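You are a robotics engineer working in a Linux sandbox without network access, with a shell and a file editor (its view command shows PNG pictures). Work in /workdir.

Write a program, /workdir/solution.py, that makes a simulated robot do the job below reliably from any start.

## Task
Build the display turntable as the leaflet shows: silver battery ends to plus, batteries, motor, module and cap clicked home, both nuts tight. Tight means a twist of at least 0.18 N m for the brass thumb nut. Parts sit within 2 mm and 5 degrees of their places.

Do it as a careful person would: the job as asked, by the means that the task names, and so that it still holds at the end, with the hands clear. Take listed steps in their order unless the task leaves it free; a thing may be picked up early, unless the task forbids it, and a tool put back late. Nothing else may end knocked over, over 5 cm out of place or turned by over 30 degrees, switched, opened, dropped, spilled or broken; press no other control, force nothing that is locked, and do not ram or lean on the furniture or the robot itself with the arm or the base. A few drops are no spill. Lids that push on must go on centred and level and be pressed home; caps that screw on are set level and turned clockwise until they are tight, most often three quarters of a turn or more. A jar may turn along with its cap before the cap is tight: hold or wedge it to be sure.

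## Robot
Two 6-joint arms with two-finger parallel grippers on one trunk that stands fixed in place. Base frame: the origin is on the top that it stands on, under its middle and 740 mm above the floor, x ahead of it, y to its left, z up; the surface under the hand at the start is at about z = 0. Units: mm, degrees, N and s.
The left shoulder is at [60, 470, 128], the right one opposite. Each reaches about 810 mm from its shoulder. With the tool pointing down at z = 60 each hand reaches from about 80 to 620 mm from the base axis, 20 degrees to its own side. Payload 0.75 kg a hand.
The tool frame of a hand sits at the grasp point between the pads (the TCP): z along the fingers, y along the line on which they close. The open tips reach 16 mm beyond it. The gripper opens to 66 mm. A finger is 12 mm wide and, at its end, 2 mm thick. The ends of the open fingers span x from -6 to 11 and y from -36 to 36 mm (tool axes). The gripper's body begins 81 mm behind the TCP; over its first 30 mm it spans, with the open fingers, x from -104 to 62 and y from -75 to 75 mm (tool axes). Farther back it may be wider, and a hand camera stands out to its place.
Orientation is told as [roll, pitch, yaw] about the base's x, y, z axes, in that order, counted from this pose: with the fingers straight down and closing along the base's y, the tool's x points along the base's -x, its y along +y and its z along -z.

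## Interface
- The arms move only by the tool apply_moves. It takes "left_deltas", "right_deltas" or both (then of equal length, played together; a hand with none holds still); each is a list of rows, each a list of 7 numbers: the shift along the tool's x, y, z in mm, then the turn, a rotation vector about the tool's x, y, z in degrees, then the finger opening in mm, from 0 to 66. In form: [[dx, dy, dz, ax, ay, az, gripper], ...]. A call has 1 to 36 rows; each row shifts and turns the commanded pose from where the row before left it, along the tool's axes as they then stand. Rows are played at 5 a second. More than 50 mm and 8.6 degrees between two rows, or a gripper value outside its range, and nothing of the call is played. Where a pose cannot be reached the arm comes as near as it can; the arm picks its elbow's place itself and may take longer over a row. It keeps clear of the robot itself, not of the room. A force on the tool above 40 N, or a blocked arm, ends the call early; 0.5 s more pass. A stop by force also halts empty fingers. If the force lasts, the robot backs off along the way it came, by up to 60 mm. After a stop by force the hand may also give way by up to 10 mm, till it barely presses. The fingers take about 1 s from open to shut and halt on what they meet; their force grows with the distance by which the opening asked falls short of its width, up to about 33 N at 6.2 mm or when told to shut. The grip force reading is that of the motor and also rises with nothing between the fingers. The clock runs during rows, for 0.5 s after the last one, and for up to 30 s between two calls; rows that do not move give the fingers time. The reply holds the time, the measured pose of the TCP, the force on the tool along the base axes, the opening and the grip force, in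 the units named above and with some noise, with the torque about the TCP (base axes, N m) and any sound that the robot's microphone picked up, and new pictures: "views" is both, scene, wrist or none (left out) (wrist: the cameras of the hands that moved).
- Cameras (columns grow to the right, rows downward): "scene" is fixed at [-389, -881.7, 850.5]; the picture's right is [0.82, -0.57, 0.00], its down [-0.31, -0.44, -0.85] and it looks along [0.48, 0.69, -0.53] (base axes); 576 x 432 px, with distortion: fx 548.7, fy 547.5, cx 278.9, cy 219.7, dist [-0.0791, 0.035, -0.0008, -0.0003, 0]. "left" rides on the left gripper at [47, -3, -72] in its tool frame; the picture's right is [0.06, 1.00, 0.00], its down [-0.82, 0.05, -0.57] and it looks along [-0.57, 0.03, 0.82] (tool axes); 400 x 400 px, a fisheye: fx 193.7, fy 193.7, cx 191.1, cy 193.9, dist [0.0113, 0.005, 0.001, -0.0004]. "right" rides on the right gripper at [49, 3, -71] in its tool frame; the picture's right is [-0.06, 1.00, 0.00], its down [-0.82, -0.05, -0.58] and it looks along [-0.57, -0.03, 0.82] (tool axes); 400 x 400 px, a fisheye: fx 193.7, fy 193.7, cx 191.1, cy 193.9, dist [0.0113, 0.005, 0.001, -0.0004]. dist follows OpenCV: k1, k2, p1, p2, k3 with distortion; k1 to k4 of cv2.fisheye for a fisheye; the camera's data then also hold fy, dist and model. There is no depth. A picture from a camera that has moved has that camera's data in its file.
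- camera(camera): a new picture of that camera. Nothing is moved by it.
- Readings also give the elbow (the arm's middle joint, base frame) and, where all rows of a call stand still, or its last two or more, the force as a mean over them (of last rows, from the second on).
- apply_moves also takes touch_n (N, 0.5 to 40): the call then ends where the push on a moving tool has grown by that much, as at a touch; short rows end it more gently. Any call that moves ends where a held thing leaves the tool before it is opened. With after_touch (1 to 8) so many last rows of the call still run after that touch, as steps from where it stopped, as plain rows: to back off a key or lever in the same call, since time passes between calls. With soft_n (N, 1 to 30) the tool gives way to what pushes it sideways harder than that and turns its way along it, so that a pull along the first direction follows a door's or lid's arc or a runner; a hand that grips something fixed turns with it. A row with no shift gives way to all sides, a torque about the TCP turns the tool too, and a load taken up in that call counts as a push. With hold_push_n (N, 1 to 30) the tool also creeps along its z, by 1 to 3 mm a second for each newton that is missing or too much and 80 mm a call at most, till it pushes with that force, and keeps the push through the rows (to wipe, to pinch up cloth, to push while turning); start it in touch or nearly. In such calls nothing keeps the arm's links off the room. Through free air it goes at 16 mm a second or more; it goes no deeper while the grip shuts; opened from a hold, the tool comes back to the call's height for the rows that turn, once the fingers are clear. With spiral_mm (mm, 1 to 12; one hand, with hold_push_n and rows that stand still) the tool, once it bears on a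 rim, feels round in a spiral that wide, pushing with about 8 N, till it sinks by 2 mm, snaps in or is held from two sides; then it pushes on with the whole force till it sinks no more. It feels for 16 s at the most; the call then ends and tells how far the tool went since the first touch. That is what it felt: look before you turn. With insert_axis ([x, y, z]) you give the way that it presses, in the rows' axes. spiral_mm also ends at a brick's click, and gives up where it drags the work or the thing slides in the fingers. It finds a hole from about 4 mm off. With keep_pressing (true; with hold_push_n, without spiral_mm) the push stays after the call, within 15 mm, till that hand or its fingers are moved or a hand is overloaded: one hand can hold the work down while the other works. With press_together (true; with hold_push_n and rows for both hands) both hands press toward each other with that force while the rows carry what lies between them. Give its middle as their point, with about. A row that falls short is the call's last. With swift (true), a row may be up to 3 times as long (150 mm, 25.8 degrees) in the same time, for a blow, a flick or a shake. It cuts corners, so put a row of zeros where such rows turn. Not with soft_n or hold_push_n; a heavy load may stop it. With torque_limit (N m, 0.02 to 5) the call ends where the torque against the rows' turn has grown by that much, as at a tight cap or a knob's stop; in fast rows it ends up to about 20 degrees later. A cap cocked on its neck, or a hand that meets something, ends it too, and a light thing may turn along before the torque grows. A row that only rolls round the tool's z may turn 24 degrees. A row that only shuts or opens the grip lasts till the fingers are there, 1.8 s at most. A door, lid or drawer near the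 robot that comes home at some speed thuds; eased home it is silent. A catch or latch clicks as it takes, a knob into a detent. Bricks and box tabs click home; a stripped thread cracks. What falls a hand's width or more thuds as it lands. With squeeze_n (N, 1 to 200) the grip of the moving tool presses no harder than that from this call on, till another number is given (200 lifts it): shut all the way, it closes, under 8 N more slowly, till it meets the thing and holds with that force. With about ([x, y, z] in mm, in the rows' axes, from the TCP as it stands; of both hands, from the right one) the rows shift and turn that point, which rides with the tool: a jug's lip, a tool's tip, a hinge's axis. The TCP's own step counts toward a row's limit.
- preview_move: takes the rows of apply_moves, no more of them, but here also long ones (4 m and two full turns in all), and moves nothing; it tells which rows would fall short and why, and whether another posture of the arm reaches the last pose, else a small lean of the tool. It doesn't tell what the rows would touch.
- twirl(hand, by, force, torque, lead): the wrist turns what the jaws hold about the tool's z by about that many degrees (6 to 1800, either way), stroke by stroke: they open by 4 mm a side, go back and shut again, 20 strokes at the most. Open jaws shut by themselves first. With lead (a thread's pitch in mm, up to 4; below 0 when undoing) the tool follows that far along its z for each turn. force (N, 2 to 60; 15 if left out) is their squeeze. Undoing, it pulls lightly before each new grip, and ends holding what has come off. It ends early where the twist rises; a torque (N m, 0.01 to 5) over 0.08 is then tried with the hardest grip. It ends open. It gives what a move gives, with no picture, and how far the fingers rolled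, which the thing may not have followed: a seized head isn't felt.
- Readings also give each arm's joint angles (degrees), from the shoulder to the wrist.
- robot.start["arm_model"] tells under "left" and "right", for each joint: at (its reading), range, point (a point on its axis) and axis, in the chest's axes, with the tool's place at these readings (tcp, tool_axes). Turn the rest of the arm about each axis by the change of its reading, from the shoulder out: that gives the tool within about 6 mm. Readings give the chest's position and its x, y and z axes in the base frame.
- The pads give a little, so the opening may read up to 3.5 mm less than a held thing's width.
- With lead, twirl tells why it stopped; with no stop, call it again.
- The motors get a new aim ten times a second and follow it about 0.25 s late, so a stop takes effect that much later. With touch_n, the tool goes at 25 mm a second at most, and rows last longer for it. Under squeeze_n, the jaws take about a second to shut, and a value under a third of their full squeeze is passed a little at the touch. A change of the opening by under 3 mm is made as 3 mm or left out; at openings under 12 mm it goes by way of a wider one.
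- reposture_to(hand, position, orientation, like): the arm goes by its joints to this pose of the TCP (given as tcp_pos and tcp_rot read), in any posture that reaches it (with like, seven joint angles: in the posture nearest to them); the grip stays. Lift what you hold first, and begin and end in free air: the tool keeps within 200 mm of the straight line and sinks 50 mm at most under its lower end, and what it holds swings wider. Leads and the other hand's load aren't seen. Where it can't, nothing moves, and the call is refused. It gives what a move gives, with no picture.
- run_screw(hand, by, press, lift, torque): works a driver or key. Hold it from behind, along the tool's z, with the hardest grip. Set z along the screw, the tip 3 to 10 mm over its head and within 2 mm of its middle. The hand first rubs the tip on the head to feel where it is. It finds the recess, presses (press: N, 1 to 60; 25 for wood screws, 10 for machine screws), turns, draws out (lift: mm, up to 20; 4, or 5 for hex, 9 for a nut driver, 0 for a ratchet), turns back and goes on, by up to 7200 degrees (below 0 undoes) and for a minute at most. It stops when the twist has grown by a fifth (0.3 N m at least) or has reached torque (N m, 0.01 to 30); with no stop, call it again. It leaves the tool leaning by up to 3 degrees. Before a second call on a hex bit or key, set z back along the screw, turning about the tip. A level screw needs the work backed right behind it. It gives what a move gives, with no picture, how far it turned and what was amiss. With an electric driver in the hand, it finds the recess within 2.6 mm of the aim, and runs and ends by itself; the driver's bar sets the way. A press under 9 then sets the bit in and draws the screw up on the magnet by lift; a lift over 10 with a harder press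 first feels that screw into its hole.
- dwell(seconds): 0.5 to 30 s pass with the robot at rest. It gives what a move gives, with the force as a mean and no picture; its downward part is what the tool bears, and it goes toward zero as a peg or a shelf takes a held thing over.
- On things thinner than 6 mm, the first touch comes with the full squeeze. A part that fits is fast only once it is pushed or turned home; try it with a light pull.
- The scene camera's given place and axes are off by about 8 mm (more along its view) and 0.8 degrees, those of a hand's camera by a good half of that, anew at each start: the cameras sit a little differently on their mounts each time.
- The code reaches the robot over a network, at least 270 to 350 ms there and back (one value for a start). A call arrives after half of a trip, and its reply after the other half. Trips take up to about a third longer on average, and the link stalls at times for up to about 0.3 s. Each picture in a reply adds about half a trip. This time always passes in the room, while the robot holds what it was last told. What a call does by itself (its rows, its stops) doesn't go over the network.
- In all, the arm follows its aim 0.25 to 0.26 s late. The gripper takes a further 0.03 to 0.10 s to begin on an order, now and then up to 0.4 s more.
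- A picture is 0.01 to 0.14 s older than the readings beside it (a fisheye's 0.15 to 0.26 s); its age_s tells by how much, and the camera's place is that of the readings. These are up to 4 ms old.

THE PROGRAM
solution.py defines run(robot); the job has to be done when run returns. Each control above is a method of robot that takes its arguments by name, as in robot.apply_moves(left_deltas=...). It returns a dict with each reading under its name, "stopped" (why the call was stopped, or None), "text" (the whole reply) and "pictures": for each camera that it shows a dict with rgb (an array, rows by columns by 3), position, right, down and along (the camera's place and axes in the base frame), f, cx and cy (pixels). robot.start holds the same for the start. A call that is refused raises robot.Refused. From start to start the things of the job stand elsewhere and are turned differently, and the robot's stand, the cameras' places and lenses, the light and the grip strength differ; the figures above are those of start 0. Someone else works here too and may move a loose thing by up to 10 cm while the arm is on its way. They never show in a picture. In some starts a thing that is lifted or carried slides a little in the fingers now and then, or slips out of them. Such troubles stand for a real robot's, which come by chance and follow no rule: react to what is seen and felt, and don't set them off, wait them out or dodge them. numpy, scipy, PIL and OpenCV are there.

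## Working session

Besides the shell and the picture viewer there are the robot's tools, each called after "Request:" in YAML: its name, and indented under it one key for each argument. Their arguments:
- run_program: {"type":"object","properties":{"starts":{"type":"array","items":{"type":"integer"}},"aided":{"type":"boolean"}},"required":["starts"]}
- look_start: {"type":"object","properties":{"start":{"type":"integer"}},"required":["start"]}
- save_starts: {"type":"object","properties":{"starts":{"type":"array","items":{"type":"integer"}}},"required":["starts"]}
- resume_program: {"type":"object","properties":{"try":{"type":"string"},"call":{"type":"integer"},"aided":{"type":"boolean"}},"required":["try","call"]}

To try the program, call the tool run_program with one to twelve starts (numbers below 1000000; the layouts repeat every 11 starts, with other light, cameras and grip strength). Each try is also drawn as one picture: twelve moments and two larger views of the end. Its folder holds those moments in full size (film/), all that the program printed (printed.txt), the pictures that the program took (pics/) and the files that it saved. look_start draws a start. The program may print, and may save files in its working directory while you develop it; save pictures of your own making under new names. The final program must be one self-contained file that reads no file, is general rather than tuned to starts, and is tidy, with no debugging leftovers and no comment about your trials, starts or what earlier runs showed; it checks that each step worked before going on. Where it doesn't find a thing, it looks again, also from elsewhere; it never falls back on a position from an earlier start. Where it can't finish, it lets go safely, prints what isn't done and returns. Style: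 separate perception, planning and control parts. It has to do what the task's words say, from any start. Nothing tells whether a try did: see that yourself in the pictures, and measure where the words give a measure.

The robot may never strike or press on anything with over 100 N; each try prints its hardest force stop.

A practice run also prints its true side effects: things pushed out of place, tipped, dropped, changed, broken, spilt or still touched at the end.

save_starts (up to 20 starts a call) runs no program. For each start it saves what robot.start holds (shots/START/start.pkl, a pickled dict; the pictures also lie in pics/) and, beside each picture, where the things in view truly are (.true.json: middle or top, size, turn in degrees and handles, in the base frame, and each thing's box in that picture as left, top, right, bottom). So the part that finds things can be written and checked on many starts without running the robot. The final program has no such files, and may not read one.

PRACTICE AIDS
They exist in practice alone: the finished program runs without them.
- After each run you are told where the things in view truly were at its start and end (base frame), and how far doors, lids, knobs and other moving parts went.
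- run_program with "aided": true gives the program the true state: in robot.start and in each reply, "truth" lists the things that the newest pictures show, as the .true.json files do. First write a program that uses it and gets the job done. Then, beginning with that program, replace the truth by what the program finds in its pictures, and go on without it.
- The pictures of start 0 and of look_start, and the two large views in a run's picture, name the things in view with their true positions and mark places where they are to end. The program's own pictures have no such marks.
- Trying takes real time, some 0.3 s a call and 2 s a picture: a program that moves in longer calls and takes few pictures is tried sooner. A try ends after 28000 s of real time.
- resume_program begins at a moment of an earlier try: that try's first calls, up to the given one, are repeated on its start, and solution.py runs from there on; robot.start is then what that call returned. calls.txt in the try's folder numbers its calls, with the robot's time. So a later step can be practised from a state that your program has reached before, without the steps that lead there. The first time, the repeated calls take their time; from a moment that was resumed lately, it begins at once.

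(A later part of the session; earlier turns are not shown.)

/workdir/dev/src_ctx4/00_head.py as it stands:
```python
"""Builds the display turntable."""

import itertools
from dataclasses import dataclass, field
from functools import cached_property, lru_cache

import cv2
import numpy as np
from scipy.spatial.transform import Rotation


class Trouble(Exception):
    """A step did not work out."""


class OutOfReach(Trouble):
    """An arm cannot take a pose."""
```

```bash
cd /workdir && ls && wc -l src/*.py && cat src/00_head.py src/05_log.py src/10_geometry.py src/15_chain.py
```

```text
build.py
dev
pics
runs
shots
solution.py
src
start0
   20 src/00_head.py
    8 src/05_log.py
  313 src/10_geometry.py
   79 src/15_chain.py
  145 src/20_kit.py
   90 src/25_workplace.py
  319 src/30_perception.py
  192 src/35_finding.py
  234 src/40_planning.py
  241 src/50_control.py
  180 src/60_crew.py
  289 src/70_builder.py
 2110 total
"""Builds the display turntable.

The file has five parts: geometry, the kit and its workplace, perception, planning and control.
"""

import itertools
from dataclasses import dataclass
from functools import cached_property, lru_cache

import cv2
import numpy as np
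from scipy.spatial.transform import Rotation


class Trouble(Exception):
    """A step did not work out."""


class Stopped(Trouble):
    """The robot ended a move early."""
_LOG = []


def log(*words):
    np.set_printoptions(precision=2, suppress=True, linewidth=200)
    if not _LOG:
        _LOG.append(open("out.txt", "w"))
    print(*(f"{w:.2f}" if isinstance(w, float) else w for w in words), file=_LOG[0], flush=True)
# =====================================================================================
# Geometry (mm, degrees; a pose is a 4 x 4 matrix)
# =====================================================================================

X, Y, Z = np.eye(3)
RAD = np.pi / 180
POINTING_DOWN = np.diag([-1.0, 1.0, -1.0])


def unit(v):
    v = np.asarray(v, float)
    return v / (np.linalg.norm(v, axis=-1, keepdims=True) + 1e-12)


def length(v):
    return float(np.linalg.norm(v))


def ramp(values, none, full):
    return np.clip((values - none) / (full - none), 0, 1)


def wrap(angle, period=360.0):
    return (angle + period / 2) % period - period / 2


def turn(vector):
    """Rotation matrix of a rotation vector."""
    return cv2.Rodrigues(np.asarray(vector, float) * RAD)[0]


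def turn_of(matrix):
    """Rotation vector of a rotation matrix."""
    return Rotation.from_matrix(matrix).as_rotvec(degrees=True)


def turn_between(a, b):
    """The smallest rotation that takes direction a to direction b."""
    axis = np.cross(a, b)
    if length(axis) < 1e-9:
        axis = np.cross(a, X if abs(unit(a)[0]) < 0.9 else Y)
    return turn(unit(axis) * angle_between(a, b))


def angle_between(a, b):
    return float(np.arctan2(length(np.cross(a, b)), np.dot(a, b)) / RAD)


def heading(v):
    return float(np.arctan2(v[1], v[0]) / RAD)


def pose(rotation=np.eye(3), position=(0, 0, 0)):
    matrix = np.eye(4)
    matrix[:3, :3], matrix[:3, 3] = rotation, position
    return matrix


def shift(x, y, z):
    return pose(position=(x, y, z))


def spin(angle):
    return pose(turn(Z * angle))


def pitch(angle):
    return pose(turn(Y * angle))


def moved(frame, vector):
    return pose(frame[:3, :3], frame[:3, 3] + vector)


def inverse(frame):
    return pose(frame[:3, :3].T, -frame[:3, :3].T @ frame[:3, 3])


def carry(frame, points):
    return np.asarray(points, float) @ frame[:3, :3].T + frame[:3, 3]


def nudge(step):
    """Pose of a six-vector: a shift, then a rotation vector."""
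    return pose(turn(step[3:]), step[:3])


def gap(a, b):
    """The six-vector that leads from pose a to pose b, in a's axes."""
    relative = inverse(a) @ b
    return np.r_[relative[:3, 3], turn_of(relative[:3, :3])]


def tilt_of(frame):
    return angle_between(frame[:3, 2], Z)


def circle(count):
    angles = np.arange(count) * 2 * np.pi / count
    return np.c_[np.cos(angles), np.sin(angles), np.zeros(count)]


class Solid:
    """An upright rod, a box or a ball.

    `edges` names the edges that show well in pictures: t(op), s(ide), b(ottom); with o only
    those that lie on the outline. A solid without height is a mark on a face.
    """

    def __init__(self, kind, x, y, low, high, size, edges, clear=False):
        self.kind, self.edges, self.clear = kind, edges, clear
        self.centre = np.array([x, y, (low + high) / 2], float)
        self.half = np.array([size[0] / 2, size[1] / 2, max((high - low) / 2, 0.01)])
        self.is_mark = high == low

    def rims(self, spacing):
        """Points on the sharp edges: rows of (point, tangent, one face normal, the other)."""
        rows = []
        if self.kind == "rod":
            out = circle(int(np.clip(2 * np.pi * self.half[0] / spacing, 12, 90)))
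            for letter, up in (("t", Z), ("b", -Z)):
                if letter in self.edges:
                    rows += [(self.centre + self.half * (n + up), np.cross(Z, n), up, n)
                             for n in out]
        elif self.kind == "box":
            for along, across, up in ((X, Y, Z), (Y, X, Z), (Z, X, Y)):
                reach = self.half @ along
                count = int(np.clip(2 * reach / spacing, 2, 45))
                places = np.linspace(-1, 1, count) * max(reach - 1.2, reach / 2)
                for a, b in itertools.product((1, -1), repeat=2):
                    if ("s" if along is Z else "t" if b > 0 else "b") in self.edges:
                        start = self.centre + self.half * (a * across + b * up)
                        rows += [(start + s * along, along, b * up, a * across) for s in places]
        return np.array(rows).reshape(-1, 4, 3)

    def flanks(self, eye, spacing):
        """Points where the rounded surface turns away from the eye, in the same form."""
        to_eye, radius = eye - self.centre, self.half[0]
        if self.kind == "ball":
            sine = min(radius / length(to_eye), 0.99)
            ring = circle(32) @ turn_between(Z, to_eye).T
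            out = ring * np.sqrt(1 - sine ** 2) + unit(to_eye) * sine
            return np.stack([self.centre + radius * out, np.cross(unit(to_eye), ring), out, out], 1)
        distance = length(to_eye[:2])
        if self.kind != "rod" or "s" not in self.edges or distance < 1.5 * radius:
            return np.zeros((0, 4, 3))
        count = max(2, int(2 * self.half[2] / spacing))
        heights = np.linspace(-1, 1, count)[:, None] * (self.half[2] - 0.8) * Z
        angles = heading(to_eye) * RAD + np.array([1, -1]) * np.arccos(radius / distance)
        out = np.repeat(np.c_[np.cos(angles), np.sin(angles), [0, 0]], count, axis=0)
        points = self.centre + radius * out + np.tile(heights, (2, 1))
        return np.stack([points, np.broadcast_to(Z, out.shape), out, out], 1)

    def skin(self):
        """A few points that span the solid."""
        count = int(np.clip(self.half[0] * 0.8, 8, 32))
        if self.kind == "box":
            ring = circle(8 * (count // 8))
            ring /= abs(ring).max(1, keepdims=True)
        else:
            ring = circle(count)
        return np.vstack([self.centre + self.half * (ring + up) for up in (Z, -Z)])


def rod(diameter, low, high, at=(0, 0), edges="tsb"):
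    return Solid("rod", *at, low, high, (diameter, diameter), edges)


def box(size, low, high, at=(0, 0), edges="tsb", clear=False):
    return Solid("box", *at, low, high, size, edges, clear)


class Shape:
    """A rigid set of solids.

    `grain` is the blur in mm that evens out its teeth, `swell` how much larger it may look.
    """

    def __init__(self, solids, spacing=1.5, grain=0.0, swell=0.15):
        self.solids, self.spacing, self.grain, self.swell = solids, spacing, grain, swell + 0.25 * grain
        rims = [solid.rims(spacing) for solid in solids]
        self.rims = np.concatenate(rims)
        self.rim_owner = np.repeat(np.arange(len(solids)), [len(r) for r in rims])
        self.is_mark = np.array([s.is_mark for s in solids])
        self.outline_only = np.array(["o" in s.edges for s in solids])
        self.bodies = np.flatnonzero(~self.is_mark)
        self.centres = np.array([s.centre for s in solids])[self.bodies, None]
        self.halves = np.array([s.half for s in solids])[self.bodies, None]
        self.round_axes = np.array([[s.kind != "box", s.kind != "box", s.kind == "ball"]
                                    for s in solids])[self.bodies, None]
        self.opaque = np.array([not s.clear for s in solids])[self.bodies, None]
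        self.skin = np.vstack([solids[k].skin() for k in self.bodies])

    def contour(self, eye):
        """Edge points seen from the eye: points, tangents, outward directions, solids."""
        front = np.einsum("nfk,nk->nf", self.rims[:, 2:], eye - self.rims[:, 0]) > 0
        seen = np.where(self.outline_only[self.rim_owner], front[:, 0] ^ front[:, 1],
                        front[:, 0] | (front[:, 1] & ~self.is_mark[self.rim_owner]))
        flanks = [solid.flanks(eye, self.spacing) for solid in self.solids]
        rows = np.concatenate([self.rims[seen]] + flanks)
        owner = np.r_[self.rim_owner[seen],
                      np.repeat(np.arange(len(flanks)), [len(f) for f in flanks])]
        entry = self.entries(eye, rows[:, 0], 0.3)
        entry[self.bodies[:, None] == owner] = np.inf
        free = entry.min(0) > 1 - 2.0 / np.linalg.norm(rows[:, 0] - eye, axis=1)
        rows, owner = rows[free], owner[free]
        outward = rows[:, 3] + rows[:, 2] * ~self.is_mark[owner, None]
        return rows[:, 0], rows[:, 1], outward, owner

    def entries(self, eye, points, margin=0.0):
        """For each body, the share of the way from the eye to each point where it is met."""
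        half = self.halves + margin
        start, way = (eye - self.centres) / half, (points - eye) / half
        way = np.where(abs(way) < 1e-9, 1e-9, way)
        one, other = (-1 - start) / way, (1 - start) / way
        enter, leave = np.minimum(one, other).max(-1), np.maximum(one, other).min(-1)
        start, way = start * self.round_axes, way * self.round_axes
        a, b = (way * way).sum(-1) + 1e-12, (way * start).sum(-1)
        root = np.sqrt(np.maximum(b * b - a * ((start * start).sum(-1) - 1), 0))
        enter, leave = np.maximum(enter, (-b - root) / a), np.minimum(leave, (root - b) / a)
        return np.where((leave > enter) & (leave > 0) & self.opaque, enter, np.inf)

    def hides(self, eye, points, margin):
        entry = self.entries(eye, points, margin).min(0)
        return entry < 1 - 2.0 * margin / np.linalg.norm(points - eye, axis=1)

    def distance(self, points):
        """Signed distance of each point from the shape."""
        offset = abs(points - self.centres)
        radial = np.linalg.norm(offset * self.round_axes, axis=-1, keepdims=True)
        excess = np.where(self.round_axes, [0, -1e3, -1e3] + radial, offset) - self.halves
        outside = np.linalg.norm(np.maximum(excess, 0), axis=-1)
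        return (outside + np.minimum(excess.max(-1), 0)).min(0)


class LaidShape:
    """A shape laid on its side: its z points along x, at that height over the ground."""

    def __init__(self, shape, height):
        self.shape, self.grain, self.swell = shape, shape.grain, shape.swell
        self.frame = shift(0, 0, height) @ pitch(90)
        self.back = inverse(self.frame)
        self.skin = carry(self.frame, shape.skin)

    def contour(self, eye):
        points, tangents, outward, owner = self.shape.contour(carry(self.back, eye))
        axes = self.frame[:3, :3].T
        return carry(self.frame, points), tangents @ axes, outward @ axes, owner

    def hides(self, eye, points, margin):
        return self.shape.hides(carry(self.back, eye), carry(self.back, points), margin)

    def distance(self, points):
        return self.shape.distance(carry(self.back, points))


class Fingers:
    """The two wedge-shaped fingers, in the tool's frame."""

    # Cross-sections: z, least and greatest x, and inner and outer y beyond half the opening.
    SECTIONS = np.array([[16.0, -1.6, 8.6, -0.1, 1.5],
                         [-24.0, -16.7, 16.2, 4.2, 19.5],
                         [-48.0, -23.0, 29.0, 3.5, 27.0],
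                         [-70.0, -24.0, 29.0, 3.0, 29.0]])
    TIP_Z = 16.0
    PAD = np.array([1.5, 0.0, 12.0])  # the point between them that takes a part's middle
    grain, swell = 0.0, 0.001

    def __init__(self, opening):
        self.opening = opening

    def section(self, z):
        table = self.SECTIONS[::-1]
        low_x, high_x, inner, outer = (np.interp(z, table[:, 0], table[:, k]) for k in range(1, 5))
        return low_x, high_x, inner + self.opening / 2, outer + self.opening / 2

    def hides(self, eye, points, margin):
        z = np.r_[np.arange(16.0 + margin / 2, -24, -1.5), np.arange(-24.0, -70, -1.5)][:, None]
        low_x, high_x, inner, outer = self.section(z)
        way = points - eye
        share = (z - eye[2]) / np.where(abs(way[:, 2]) < 1e-6, 1e-6, way[:, 2])
        x, y = eye[0] + share * way[:, 0], abs(eye[1] + share * way[:, 1])
        grow = margin * np.clip(share, 0.4, 1)
        inside = (x > low_x - grow) & (x < high_x + grow) & (y > inner - grow) & (y < outer + grow)
        return (inside & (share > 0) & (share < 1)).any(0)

    def contour(self, eye):
        """The outline of the fingers' ends, in the form that Shape.contour gives."""
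        rows = []
        for side in (1, -1):
            corners = np.array([(x, side * y, z) for z in self.SECTIONS[:2, 0]
                                for x in self.section(z)[:2] for y in self.section(z)[2:]])
            seen = corners - eye
            hull = cv2.convexHull(np.float32(seen[:, :2] / seen[:, 2:]), returnPoints=False).ravel()
            for a, b in zip(hull, np.roll(hull, 1)):
                edge = corners[b] - corners[a]
                if min(a, b) < 4 and length(edge) > 5:
                    shares = np.linspace(0.1, 0.9 if length(edge) < 20 else 0.8, 14)
                    points = corners[a] + (shares if a < 4 else 1 - shares)[:, None] * edge
                    rows += [(p, unit(edge), p - corners.mean(0)) for p in points]
        rows = np.array(rows)
        return rows[:, 0], rows[:, 1], rows[:, 2], np.zeros(len(rows), int)

    def surface(self):
        """Points on the fingers, for clearance checks."""
        points = []
        for z in np.r_[np.arange(16.0, -10, -4), np.arange(-14.0, -71, -7)]:
            low_x, high_x, inner, outer = self.section(z)
            xs, ys = (np.linspace(a, b, int((b - a) / 7) + 2)
                      for a, b in ((min(low_x, -5), high_x), (inner, outer)))
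            points += [(x, side * y, z) for side in (1, -1) for x in xs for y in ys
                       if x in xs[[0, -1]] or y in ys[[0, -1]]]
        return np.array(points)
JOINTS = [0, 1, 3, 4, 5, 6]


class Chain:
    """An arm's kinematics."""

    def __init__(self, start, side):
        model = start["arm_model"][side]
        chest = np.array(start["chest position"], float)
        self.rest = np.array(model["at"], float)[JOINTS]
        self.limits = np.array(model["range"], float)[JOINTS]
        self.points = np.array(model["point"], float)[JOINTS] + chest
        self.axes = unit(np.array(model["axis"], float)[JOINTS])
        self.tool = pose(Rotation.from_matrix(np.array(model["tool_axes"]).T).as_matrix(),
                         np.array(model["tcp"]) + chest)
        self.base = np.eye(4)
        self.clockwise = np.eye(6)[5] * np.sign(self.axes[5] @ self.tool[:3, 2])
        self.wrist = carry(inverse(self.tool), self.points[4])
        self.span = length(self.points[2] - self.shoulder) + length(self.points[4] - self.points[2])

    @property
    def shoulder(self):
        return self.points[1]

    def relocate(self, change):
        """Corrects where the arm stands."""
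        self.base, self.tool = change @ self.base, change @ self.tool
        self.points, self.axes = carry(change, self.points), self.axes @ change[:3, :3].T

    def links(self, joints):
        """The joints' axes and points, and the tool's pose."""
        rotation, offset = np.eye(3), np.zeros(3)
        axes, points = np.empty((6, 3)), np.empty((6, 3))
        for k in range(6):
            axes[k], points[k] = rotation @ self.axes[k], rotation @ self.points[k] + offset
            rotation = rotation @ turn(self.axes[k] * (joints[k] - self.rest[k]))
            offset = points[k] - rotation @ self.points[k]
        return axes, points, pose(rotation, offset) @ self.tool

    def forward(self, joints):
        return self.links(joints)[2]

    def jacobian(self, joints, point=(0, 0, 0)):
        """Shift of a point of the tool, and the tool's turn, per degree of each joint."""
        axes, points, tool = self.links(joints)
        return np.vstack([np.cross(axes, carry(tool, point) - points).T * RAD, axes.T]), tool

    def elbow_corners(self, joints):
        """The outer corners of the bent upper arm."""
        axes, points, _ = self.links(joints)
        upward = turn(axes[1] * -12.2) @ unit(points[2] - points[1])
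        return points[1] + 317 * upward + np.outer((70, -70), axes[1])

    def stretch(self, frame):
        """The share of its full length that the arm needs for that pose."""
        return length(carry(frame, self.wrist) - self.shoulder) / self.span

    def inverse(self, frame, seed=None):
        """Joint angles for a pose, or None if it is out of reach."""
        if self.stretch(frame) > 0.998:
            return None
        joints = self._seed(frame) if seed is None else np.array(seed, float)
        for _ in range(25):
            jacobian, tool = self.jacobian(joints)
            error = np.r_[frame[:3, 3] - tool[:3, 3], turn_of(frame[:3, :3] @ tool[:3, :3].T)]
            if abs(error).max() < 2e-3:
                joints[5] = wrap(joints[5]) if seed is None else joints[5]
                return joints
            step = np.linalg.lstsq(jacobian, error, rcond=None)[0]
            joints = joints + step * min(1.0, 25 / abs(step).max())
        return None

    def _seed(self, frame):
        bearing = heading(carry(frame, self.wrist) - self.shoulder)
        joints = np.array([bearing * self.axes[0, 2], 15.0, 85.0, 0.0, 80.0, 0.0])
        axes, _, tool = self.links(joints)
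        level = turn_between(frame[:3, 2], tool[:3, 2]) @ frame[:3, 0]
        joints[5] = np.arctan2(np.cross(tool[:3, 0], level) @ axes[5], tool[:3, 0] @ level) / RAD
        return joints
```

```bash
cd /workdir && cat src/20_kit.py src/25_workplace.py
```

```text
# =====================================================================================
# The kit: its parts, their places as the leaflet shows them, and the workplace
# =====================================================================================

BOARD_TOP = 10.0
BOARD_SIZE = np.array([300.0, 800.0])
DECK = 19.0
POST_TOP = 68.0
STUD_TOP = 83.0
STUDS = [(-58.0, 78.0), (58.0, -78.0)]
HOLDERS = [(18.0, 61.1), (-20.0, 61.1)]
SOCKET = (54.0, 19.8)
MOTOR_RING = (-36.2, -10.0)
SHAFTS = {"white": (-28.45, -40.05, 39.0), "yellow": (-1.0, -54.55, 44.0),
          "blue": (18.0, -30.0, 49.0), "red": (0.0, 0.0, 54.0)}
PIN_LENGTH = 16.0


def chassis_shape():
    paint = DECK + 0.15
    solids = [box((150.3, 190.4), 13, 18.2, edges="tsbo"),
              box((22.6, 36.3), paint, paint, SOCKET, "t"),
              box((18.6, 32.3), paint, paint, SOCKET, "t"),
              rod(8.9, paint, paint, (SOCKET[0], SOCKET[1] - 8.1), "t"),
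              rod(32, DECK, DECK + 8.3, MOTOR_RING, "")]
    for x, y in HOLDERS:
        solids += [box((8.7, 8.7), paint, paint, (x, 26.6), "t"),
                   box((12.8, 52), DECK, 22.6, (x, y), "")]
        solids += [box((14.6, 3), DECK, 35, (x, y + end), "tso") for end in (27.8, -27.8)]
        solids += [box((21, 6.3), DECK, 30.2, (x, y + end), "") for end in (18, -18)]
    for x, y, top in SHAFTS.values():
        solids += [rod(8.8, DECK, top, (x, y)), rod(4, top, top + PIN_LENGTH, (x, y), "")]
    for x, y in itertools.product((58, -58), (78, -78)):
        solids.append(rod(11.75, DECK, POST_TOP, (x, y), "ts"))
    solids += [rod(6, POST_TOP, STUD_TOP, at, "") for at in STUDS]
    return Shape(solids, spacing=2.5, swell=0.001)


CHASSIS = chassis_shape()

PLATE_TOP = POST_TOP + 4
SEATS = 50.0 * circle(12)[[3, 7, 11], :2]
PLATE_HOLES = [(78.0, 58.0), (-78.0, -58.0)]


def plate_shape():
    solids = [box((190, 150), 0, 3, edges="tbo", clear=True), rod(40, 3, 14.5, edges="tb"),
              rod(16, 14.5, 14.5, edges="t")]
    solids += [rod(19.6, 3, 6, at, "t") for at in SEATS] + [rod(14, 6, 6, at, "t") for at in SEATS]
    return Shape(solids, spacing=2.5)


def ring(radius, height):
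    return radius * circle(8) + height * Z


@dataclass(frozen=True, eq=False)
class Kind:
    """A kind of part. Its frame stands at the middle of its underside."""
    name: str
    shape: Shape
    spots: dict           # points of it by their paint; it is searched for by the first paint
    patch: float          # radius of the patch of that paint
    width: float          # between the jaws
    tips: float           # height of the fingertips when it is gripped
    guide: float          # height over its seat at which it meets what it goes on
    least_score: float = 0.35
    clicks: bool = False
    symmetry: int = 24    # in so many turns it fits its seat
    grip_turns: int = 24  # in so many turns it can be gripped

    @property
    def paint(self):
        return next(iter(self.spots))

    @property
    def patch_middle(self):
        return np.mean(self.spots[self.paint], 0)

    @property
    def is_round(self):
        return self.symmetry > 1

    @property
    def radius(self):
        return np.linalg.norm(self.shape.skin[:, :2], axis=1).max()

    @property
    def height(self):
        return self.shape.skin[:, 2].max()


def gear(paint, diameter, name):
    shape = Shape([rod(diameter, 0, 3.8, edges="tbo"), rod(13, 3.8, 14, edges="t"),
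                   rod(4.2, 14, 14, edges="t")], grain=1.0)
    return Kind(name, shape, {paint: ring(16, 3.8)}, 24, 13, 5.5, PIN_LENGTH)


BATTERY = Kind(
    "battery", LaidShape(Shape([rod(14, -24.3, 8.8), rod(14, 8.8, 24.4, edges="ts")]), 7),
    {"green": [(-18, 0, 7), (-8, 0, 7), (2, 0, 7)], "pale": [(15, 0, 7), (19, 0, 7)]},
    10, 14, 3.6, 8, clicks=True, symmetry=1, grip_turns=2)
MODULE = Kind(
    "module", Shape([box((31.7, 17.7), 0, 14.6), rod(9.9, 14.6, 17.5, (8, 0), "t")]),
    {"teal": [(x, y, 12) for x in (-10, -3) for y in (-4, 4)], "pale": [(8, 0, 17.5)]},
    13, 18, 4.5, 7, clicks=True, symmetry=1, grip_turns=2)
MOTOR = Kind(
    "motor", Shape([rod(24.6, 0, 18), rod(14.2, 18, 25, edges="t")]),
    {"yellow": ring(3.5, 25), "pale": ring(10, 18)}, 7, 25, 12, 9, clicks=True)
WHITE = gear("pale", 47.8, "white gear")
YELLOW = gear("yellow", 47.5, "yellow gear")
BLUE = gear("blue", 49.35, "blue gear")
RED = Kind(
    "red gear", Shape([rod(56.6, 0, 3.6, edges="tbo"), rod(13.6, 3.6, 31, edges="ts"),
                       box((8.8, 8.8), 31, 48.7, edges="ts"), rod(4.2, 48.7, 58, edges="ts")], grain=0.5),
    {"red": ring(19, 3.6)}, 28, 14, 15, PIN_LENGTH)
PLATE = Kind(
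    "top plate", plate_shape(), {"black": ring(14, 14.5)}, 20, 40, 4.5, STUD_TOP - POST_TOP, symmetry=1)
NUT = Kind(
    "nut", Shape([rod(25.5, 4.2, 13), rod(6.6, 13, 13, edges="t"), rod(14, 0, 4.2, edges="")]),
    {"yellow": ring(8, 13)}, 13, 26, 4.0, STUD_TOP - PLATE_TOP)
BALL = Kind(
    "ball", Shape([Solid("ball", 0, 0, 1.75, 12.25, (10.5, 10.5), "")]),
    {"pale": ring(2, 7)}, 5.5, 14, 3.8, 4)
PLATTER = Kind(
    "platter", Shape([rod(139.7, 0, 5, edges="tbo"), rod(131.8, 5, 5, edges="t"),
                      rod(119.6, 5, 5, edges="t"), rod(34.3, 5, 16.5, edges="t"),
                      box((10.1, 10.1), 16.5, 16.5, edges="t")], spacing=2.0),
    {"black": ring(42, 5), "pale": ring(63, 5)}, 60, 34, 6.5, 18, symmetry=4)
CAP = Kind("cap", Shape([rod(21, 0, 13.5)]), {"pale": ring(5, 13.5)}, 11, 22, 4.0, 10, clicks=True)

PLATE_SEAT = shift(0, 0, PLATE_TOP - 3) @ spin(-90)
LEAFLET = [
    *((BATTERY, shift(x, y, 22.6) @ spin(-90)) for x, y in HOLDERS),
    (MODULE, shift(*SOCKET, DECK) @ spin(-90)),
    (MOTOR, shift(*MOTOR_RING, DECK)),
    *((kind, shift(x, y, top + 1))
      for kind, (x, y, top) in zip((WHITE, YELLOW, BLUE, RED), SHAFTS.values())),
    (PLATE, PLATE_SEAT),
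    *((NUT, shift(x, y, PLATE_TOP)) for x, y in STUDS),
    *((BALL, PLATE_SEAT @ shift(x, y, 3)) for x, y in SEATS),
    (PLATTER, shift(0, 0, PLATE_TOP + 14)),
    (CAP, shift(0, 0, PLATE_TOP + 30.5)),
]
SQUARE_SHAFT = Shape(RED.shape.solids[2:])
MAT = Shape([box(BOARD_SIZE, 0, BOARD_TOP)])
LEAFLET_STAND = Shape([box((100, 440), -60, 330, (50, 0))])
STAND_PLACE = shift(170, 0, 0) @ pitch(31)  # from the mat's middle
WALL = 640.0                                # to the left of the mat's middle
MAST = Shape([rod(90, 0, 600)])
FEET = [((0, 0), 55), ((60, 470), 108), ((60, -470), 108)]
GROUND_DOUBT = 2.5


@dataclass(eq=False)
class Part:
    kind: Kind
    pose: np.ndarray
    score: float = 1.0

    @property
    def position(self):
        return self.pose[:3, 3]

    @property
    def middle(self):
        return carry(self.pose, self.kind.patch_middle)

    def overlaps(self, other):
        return length((self.middle - other.middle)[:2]) < max(self.kind.patch, other.kind.patch, 9) + 3


class Workplace:
    """Where everything is, as last seen."""

    def __init__(self, chassis):
        self.chassis = self.mat = chassis
        self.loose, self.built = [], []

    def move_chassis(self, chassis):
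        for part in self.built:
            part.pose = chassis @ inverse(self.chassis) @ part.pose
        self.chassis = chassis

    def note(self, parts):
        """Takes in new sightings, in place of what was thought to lie there."""
        self.loose = [old for old in self.loose if not any(map(old.overlaps, parts))] + parts

    def forget(self, part):
        self.loose = [other for other in self.loose if other is not part]

    def needed(self, kind):
        """How many parts of a kind are still to be fitted."""
        return sum(k is kind for k, _ in LEAFLET) - sum(part.kind is kind for part in self.built)

    def candidates(self, kind):
        """The best sightings of a kind, as many as are needed."""
        parts = [part for part in self.loose if part.kind is kind]
        return sorted(parts, key=lambda part: -part.score)[:self.needed(kind)]

    def floor(self, points):
        on_mat = (abs(carry(inverse(self.mat), points)[..., :2]) < BOARD_SIZE / 2).all(-1)
        return BOARD_TOP * on_mat

    def from_wall(self, points):
        return WALL - carry(inverse(self.mat), points)[..., 1]

    def could_lie_at(self, point):
        """Whether a point is on the open bench, off the leaflet and the robot's own feet."""
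        x, y, _ = carry(inverse(self.mat), point)
        on_bench = 40 < point[0] and x < 330 and -560 < y < WALL - 15
        on_leaflet = x > 162 and abs(y) < 228
        return on_bench and not on_leaflet and all(length(point[:2] - at) > radius for at, radius in FEET)

    def assembly(self):
        return [(CHASSIS, self.chassis)] + [(part.kind.shape, part.pose) for part in self.built]

    def furniture(self):
        return [(LEAFLET_STAND, self.mat @ STAND_PLACE), (MAST, np.eye(4))]

    def room(self, points, but=None):
        """How far each point is from the nearest thing, up to 40 mm."""
        distance = np.minimum(self.from_wall(points), 40.0)
        loose = [(part.kind.shape, part.pose) for part in self.loose if part is not but]
        for shape, frame in self.assembly() + self.furniture() + loose:
            local = carry(inverse(frame), points)
            near = ((local > shape.skin.min(0) - 40) & (local < shape.skin.max(0) + 40)).all(1)
            if near.any():
                distance[near] = np.minimum(distance[near], shape.distance(local[near]))
        return distance

    def distance(self, points, but=None):
        """How far each point is from the nearest thing or the ground."""
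        local = carry(inverse(self.mat), points) + GROUND_DOUBT * Z
        return np.minimum(self.room(points, but), np.minimum(local[:, 2], MAT.distance(local)))
```

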